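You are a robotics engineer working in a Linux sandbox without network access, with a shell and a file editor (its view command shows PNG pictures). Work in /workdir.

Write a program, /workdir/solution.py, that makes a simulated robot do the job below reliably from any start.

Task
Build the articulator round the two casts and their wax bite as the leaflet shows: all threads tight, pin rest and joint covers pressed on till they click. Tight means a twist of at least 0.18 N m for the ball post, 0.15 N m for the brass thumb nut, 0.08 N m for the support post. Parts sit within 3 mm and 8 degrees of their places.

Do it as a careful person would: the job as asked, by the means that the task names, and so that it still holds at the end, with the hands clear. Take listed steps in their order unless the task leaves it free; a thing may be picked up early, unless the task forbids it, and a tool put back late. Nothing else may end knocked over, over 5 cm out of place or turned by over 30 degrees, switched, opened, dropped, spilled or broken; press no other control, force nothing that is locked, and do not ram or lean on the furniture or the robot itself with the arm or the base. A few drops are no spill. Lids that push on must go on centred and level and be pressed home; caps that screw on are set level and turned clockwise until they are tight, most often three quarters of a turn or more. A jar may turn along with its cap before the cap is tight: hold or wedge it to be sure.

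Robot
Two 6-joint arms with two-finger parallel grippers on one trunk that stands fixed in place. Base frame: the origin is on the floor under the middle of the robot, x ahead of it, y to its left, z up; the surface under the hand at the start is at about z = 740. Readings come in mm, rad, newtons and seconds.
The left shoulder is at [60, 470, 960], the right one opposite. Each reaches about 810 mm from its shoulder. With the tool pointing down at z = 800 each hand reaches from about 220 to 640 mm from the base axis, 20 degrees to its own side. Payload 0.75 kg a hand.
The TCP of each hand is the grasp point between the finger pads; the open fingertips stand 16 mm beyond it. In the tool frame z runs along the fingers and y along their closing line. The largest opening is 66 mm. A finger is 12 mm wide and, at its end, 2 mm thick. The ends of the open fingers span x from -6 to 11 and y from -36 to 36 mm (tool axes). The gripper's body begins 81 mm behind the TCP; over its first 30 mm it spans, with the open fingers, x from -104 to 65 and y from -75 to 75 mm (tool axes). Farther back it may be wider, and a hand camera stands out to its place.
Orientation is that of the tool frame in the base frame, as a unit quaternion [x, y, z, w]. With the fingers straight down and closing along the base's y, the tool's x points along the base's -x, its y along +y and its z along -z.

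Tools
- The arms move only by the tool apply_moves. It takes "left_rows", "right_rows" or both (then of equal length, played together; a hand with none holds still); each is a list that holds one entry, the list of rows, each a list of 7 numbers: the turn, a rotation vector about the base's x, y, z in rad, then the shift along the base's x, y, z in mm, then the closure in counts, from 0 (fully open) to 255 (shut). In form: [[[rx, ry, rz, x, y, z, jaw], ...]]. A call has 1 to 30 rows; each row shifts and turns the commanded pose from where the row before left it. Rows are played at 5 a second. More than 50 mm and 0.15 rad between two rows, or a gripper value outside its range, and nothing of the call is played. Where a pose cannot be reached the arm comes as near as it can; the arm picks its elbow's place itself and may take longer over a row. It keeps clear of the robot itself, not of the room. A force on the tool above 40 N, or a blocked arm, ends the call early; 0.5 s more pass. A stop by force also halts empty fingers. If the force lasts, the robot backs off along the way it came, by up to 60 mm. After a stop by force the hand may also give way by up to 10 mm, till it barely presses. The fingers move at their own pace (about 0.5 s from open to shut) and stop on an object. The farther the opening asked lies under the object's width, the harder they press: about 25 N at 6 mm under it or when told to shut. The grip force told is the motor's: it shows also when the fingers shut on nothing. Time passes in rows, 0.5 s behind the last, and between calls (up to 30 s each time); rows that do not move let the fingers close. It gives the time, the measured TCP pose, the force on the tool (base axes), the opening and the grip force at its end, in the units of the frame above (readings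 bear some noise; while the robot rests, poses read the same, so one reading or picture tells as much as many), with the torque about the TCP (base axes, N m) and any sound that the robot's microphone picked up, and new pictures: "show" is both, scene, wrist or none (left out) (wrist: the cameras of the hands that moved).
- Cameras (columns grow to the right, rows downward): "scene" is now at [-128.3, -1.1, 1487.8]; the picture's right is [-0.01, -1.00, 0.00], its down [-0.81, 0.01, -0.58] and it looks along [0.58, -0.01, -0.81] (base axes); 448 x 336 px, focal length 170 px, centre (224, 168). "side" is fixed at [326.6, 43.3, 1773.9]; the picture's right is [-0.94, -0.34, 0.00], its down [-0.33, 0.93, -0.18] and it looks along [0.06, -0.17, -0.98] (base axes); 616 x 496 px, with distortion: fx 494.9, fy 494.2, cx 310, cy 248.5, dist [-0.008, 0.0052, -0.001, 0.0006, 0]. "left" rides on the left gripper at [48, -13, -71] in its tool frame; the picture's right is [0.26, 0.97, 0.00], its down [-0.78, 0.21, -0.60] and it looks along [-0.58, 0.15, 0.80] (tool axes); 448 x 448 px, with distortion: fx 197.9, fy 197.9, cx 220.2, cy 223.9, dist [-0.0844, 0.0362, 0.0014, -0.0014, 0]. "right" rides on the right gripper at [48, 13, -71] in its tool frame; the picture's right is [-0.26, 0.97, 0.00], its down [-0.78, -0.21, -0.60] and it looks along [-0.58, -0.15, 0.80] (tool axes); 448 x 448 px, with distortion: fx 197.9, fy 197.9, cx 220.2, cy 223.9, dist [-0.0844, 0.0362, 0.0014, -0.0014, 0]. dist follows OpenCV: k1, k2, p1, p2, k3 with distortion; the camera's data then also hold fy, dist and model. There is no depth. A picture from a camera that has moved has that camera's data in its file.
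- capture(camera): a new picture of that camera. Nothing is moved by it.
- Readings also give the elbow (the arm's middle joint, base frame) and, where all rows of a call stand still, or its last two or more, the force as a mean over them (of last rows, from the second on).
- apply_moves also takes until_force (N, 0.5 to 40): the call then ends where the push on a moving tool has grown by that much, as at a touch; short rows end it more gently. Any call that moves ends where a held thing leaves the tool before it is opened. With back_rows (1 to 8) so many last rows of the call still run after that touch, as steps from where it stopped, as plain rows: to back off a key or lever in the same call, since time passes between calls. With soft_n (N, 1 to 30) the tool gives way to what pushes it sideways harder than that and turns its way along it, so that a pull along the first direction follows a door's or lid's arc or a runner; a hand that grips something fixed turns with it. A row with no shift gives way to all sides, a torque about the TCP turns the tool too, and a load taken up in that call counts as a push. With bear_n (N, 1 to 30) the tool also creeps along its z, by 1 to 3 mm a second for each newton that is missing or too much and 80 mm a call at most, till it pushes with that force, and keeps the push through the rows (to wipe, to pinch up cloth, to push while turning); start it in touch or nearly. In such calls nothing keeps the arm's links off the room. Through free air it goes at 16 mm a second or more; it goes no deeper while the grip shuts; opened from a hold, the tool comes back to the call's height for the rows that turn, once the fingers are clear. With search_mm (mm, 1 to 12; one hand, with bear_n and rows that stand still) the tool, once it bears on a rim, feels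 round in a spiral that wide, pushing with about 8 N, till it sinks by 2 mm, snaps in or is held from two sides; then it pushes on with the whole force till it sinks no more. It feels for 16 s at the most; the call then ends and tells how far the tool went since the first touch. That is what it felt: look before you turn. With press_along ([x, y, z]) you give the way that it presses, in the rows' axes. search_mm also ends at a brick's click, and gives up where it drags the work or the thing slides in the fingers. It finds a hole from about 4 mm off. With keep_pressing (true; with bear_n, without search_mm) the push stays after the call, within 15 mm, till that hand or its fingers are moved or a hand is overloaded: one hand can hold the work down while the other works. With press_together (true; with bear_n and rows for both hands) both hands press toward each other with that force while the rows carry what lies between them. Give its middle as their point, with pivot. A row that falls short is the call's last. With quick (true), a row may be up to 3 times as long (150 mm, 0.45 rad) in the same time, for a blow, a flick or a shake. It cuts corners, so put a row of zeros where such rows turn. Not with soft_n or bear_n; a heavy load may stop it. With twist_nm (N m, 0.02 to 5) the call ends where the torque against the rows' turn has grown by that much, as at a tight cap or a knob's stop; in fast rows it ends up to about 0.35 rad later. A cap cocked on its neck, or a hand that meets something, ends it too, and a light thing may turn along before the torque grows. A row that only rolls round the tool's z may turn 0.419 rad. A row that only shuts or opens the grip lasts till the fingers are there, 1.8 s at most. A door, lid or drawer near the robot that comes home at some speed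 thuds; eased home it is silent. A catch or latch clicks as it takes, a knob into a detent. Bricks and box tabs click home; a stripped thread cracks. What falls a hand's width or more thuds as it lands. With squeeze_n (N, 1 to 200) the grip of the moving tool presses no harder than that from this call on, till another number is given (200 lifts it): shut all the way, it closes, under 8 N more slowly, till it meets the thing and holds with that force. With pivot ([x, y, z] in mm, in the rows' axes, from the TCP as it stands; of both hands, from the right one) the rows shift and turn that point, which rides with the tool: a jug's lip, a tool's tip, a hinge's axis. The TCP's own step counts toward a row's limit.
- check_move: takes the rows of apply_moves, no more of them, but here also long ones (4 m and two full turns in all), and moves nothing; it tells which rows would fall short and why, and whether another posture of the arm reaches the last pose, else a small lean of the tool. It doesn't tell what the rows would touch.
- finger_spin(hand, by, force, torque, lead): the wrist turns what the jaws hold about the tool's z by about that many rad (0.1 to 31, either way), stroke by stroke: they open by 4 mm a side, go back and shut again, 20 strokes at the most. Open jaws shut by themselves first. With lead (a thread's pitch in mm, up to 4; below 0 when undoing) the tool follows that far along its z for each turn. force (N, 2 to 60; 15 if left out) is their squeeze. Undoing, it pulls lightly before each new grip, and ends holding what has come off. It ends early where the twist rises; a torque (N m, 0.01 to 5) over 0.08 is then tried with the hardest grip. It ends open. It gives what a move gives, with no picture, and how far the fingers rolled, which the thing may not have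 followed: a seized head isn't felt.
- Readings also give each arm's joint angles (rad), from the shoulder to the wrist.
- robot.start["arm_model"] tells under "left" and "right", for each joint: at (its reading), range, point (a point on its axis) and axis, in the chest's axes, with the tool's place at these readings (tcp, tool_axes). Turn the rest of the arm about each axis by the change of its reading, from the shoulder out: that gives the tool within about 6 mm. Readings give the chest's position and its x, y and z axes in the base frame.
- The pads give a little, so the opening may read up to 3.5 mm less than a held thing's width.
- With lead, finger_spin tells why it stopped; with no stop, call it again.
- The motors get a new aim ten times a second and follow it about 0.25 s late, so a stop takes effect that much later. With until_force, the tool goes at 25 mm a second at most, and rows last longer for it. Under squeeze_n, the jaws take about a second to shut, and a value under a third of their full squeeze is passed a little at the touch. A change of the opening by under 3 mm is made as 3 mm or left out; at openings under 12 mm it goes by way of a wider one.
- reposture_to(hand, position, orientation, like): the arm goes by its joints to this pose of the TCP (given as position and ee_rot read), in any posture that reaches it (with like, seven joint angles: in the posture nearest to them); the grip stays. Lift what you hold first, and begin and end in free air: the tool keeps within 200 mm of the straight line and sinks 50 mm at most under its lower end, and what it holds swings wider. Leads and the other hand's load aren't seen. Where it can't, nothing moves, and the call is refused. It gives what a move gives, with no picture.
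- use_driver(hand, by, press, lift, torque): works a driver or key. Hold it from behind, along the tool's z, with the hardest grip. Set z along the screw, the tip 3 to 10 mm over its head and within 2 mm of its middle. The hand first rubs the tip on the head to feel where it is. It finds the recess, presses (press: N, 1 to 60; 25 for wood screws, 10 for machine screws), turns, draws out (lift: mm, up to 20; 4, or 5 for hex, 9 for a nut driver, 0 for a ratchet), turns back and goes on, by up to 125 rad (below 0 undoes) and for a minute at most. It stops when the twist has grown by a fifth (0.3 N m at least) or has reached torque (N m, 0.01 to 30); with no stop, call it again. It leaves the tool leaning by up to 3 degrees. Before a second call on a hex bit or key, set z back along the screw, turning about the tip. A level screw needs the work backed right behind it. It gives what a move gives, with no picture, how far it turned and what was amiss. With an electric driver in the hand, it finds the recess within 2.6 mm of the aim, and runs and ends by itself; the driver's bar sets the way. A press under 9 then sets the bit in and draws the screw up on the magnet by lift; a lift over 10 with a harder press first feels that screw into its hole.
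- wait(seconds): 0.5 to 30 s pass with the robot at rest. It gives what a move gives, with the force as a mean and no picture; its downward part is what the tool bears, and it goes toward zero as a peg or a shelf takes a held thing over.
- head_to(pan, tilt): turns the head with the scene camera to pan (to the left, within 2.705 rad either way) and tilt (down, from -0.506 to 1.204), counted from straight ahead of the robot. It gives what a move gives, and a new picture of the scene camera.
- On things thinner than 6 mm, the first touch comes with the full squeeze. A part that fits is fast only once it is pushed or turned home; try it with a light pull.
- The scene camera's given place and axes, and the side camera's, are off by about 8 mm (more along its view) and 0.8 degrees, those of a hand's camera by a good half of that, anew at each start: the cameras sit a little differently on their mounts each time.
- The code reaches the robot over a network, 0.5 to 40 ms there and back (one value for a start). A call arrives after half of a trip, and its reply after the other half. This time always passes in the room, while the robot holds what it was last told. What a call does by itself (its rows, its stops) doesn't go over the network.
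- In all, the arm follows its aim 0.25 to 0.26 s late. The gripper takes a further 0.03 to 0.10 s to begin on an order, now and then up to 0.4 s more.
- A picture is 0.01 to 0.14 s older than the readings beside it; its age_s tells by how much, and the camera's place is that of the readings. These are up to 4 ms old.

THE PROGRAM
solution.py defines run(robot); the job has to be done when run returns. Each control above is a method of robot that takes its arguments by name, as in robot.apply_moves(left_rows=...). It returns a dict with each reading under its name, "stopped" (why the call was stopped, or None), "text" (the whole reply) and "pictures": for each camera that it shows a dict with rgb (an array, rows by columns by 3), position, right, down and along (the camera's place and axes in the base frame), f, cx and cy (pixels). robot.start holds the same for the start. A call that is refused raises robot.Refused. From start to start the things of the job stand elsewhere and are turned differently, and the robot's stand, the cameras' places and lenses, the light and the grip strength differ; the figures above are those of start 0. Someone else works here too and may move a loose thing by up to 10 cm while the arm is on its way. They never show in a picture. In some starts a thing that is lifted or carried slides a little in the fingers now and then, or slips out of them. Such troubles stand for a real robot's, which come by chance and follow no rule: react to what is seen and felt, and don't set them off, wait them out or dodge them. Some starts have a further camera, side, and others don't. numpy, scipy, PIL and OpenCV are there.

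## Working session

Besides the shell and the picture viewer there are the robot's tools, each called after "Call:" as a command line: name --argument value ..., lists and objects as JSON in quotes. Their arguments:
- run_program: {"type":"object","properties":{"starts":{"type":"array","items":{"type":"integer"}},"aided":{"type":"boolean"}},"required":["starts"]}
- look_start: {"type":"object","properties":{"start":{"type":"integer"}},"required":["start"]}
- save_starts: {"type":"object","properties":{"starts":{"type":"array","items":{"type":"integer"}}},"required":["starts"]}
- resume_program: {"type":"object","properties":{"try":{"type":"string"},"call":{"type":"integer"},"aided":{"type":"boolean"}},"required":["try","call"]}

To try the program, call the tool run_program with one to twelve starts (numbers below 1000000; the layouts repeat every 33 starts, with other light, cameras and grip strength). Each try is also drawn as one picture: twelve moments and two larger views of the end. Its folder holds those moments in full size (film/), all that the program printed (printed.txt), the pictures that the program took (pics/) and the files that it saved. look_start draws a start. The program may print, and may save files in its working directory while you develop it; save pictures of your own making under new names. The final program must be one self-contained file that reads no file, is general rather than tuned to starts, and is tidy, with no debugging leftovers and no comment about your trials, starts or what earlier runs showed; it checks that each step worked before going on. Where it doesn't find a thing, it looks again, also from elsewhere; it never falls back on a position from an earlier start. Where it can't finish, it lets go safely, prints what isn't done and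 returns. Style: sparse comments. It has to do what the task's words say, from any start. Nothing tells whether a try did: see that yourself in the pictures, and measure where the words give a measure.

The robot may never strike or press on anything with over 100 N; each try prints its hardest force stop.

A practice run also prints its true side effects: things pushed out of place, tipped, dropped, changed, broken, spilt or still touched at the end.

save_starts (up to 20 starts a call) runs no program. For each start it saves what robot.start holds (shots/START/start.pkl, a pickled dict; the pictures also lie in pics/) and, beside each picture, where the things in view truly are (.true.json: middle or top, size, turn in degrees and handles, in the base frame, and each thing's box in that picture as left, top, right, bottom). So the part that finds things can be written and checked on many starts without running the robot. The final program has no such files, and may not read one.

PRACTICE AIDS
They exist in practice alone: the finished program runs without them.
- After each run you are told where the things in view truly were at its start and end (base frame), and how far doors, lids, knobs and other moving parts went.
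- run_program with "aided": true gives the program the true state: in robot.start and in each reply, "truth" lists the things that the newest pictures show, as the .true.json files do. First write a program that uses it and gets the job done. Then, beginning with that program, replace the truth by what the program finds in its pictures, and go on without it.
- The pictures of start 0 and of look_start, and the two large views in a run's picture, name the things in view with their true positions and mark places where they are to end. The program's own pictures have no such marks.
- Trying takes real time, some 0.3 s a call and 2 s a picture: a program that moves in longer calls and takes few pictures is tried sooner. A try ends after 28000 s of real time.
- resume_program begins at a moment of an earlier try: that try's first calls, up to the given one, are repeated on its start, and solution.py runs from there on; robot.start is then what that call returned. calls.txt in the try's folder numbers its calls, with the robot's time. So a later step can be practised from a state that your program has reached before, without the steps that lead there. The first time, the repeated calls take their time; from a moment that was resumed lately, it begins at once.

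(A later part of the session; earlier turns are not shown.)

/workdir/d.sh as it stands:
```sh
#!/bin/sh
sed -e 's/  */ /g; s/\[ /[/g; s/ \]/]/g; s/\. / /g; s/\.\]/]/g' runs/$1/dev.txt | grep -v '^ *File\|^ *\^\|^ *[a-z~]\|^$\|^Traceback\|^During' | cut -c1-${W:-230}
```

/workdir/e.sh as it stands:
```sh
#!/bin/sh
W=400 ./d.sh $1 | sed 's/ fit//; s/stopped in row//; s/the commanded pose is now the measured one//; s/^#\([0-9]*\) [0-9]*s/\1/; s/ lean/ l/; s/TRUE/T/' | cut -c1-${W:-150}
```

View /workdir/runs/030_start37/film.png

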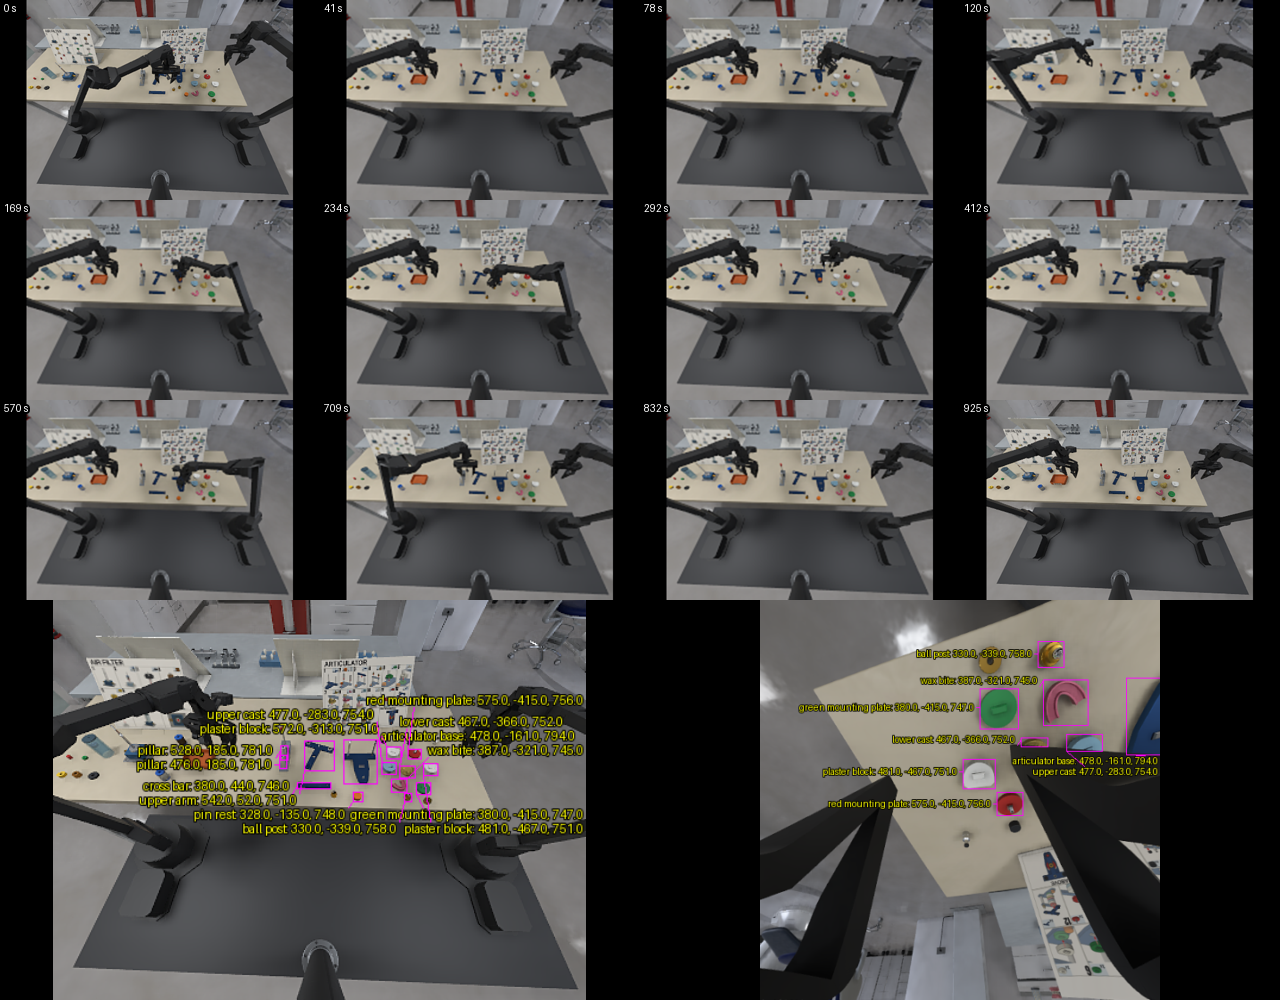

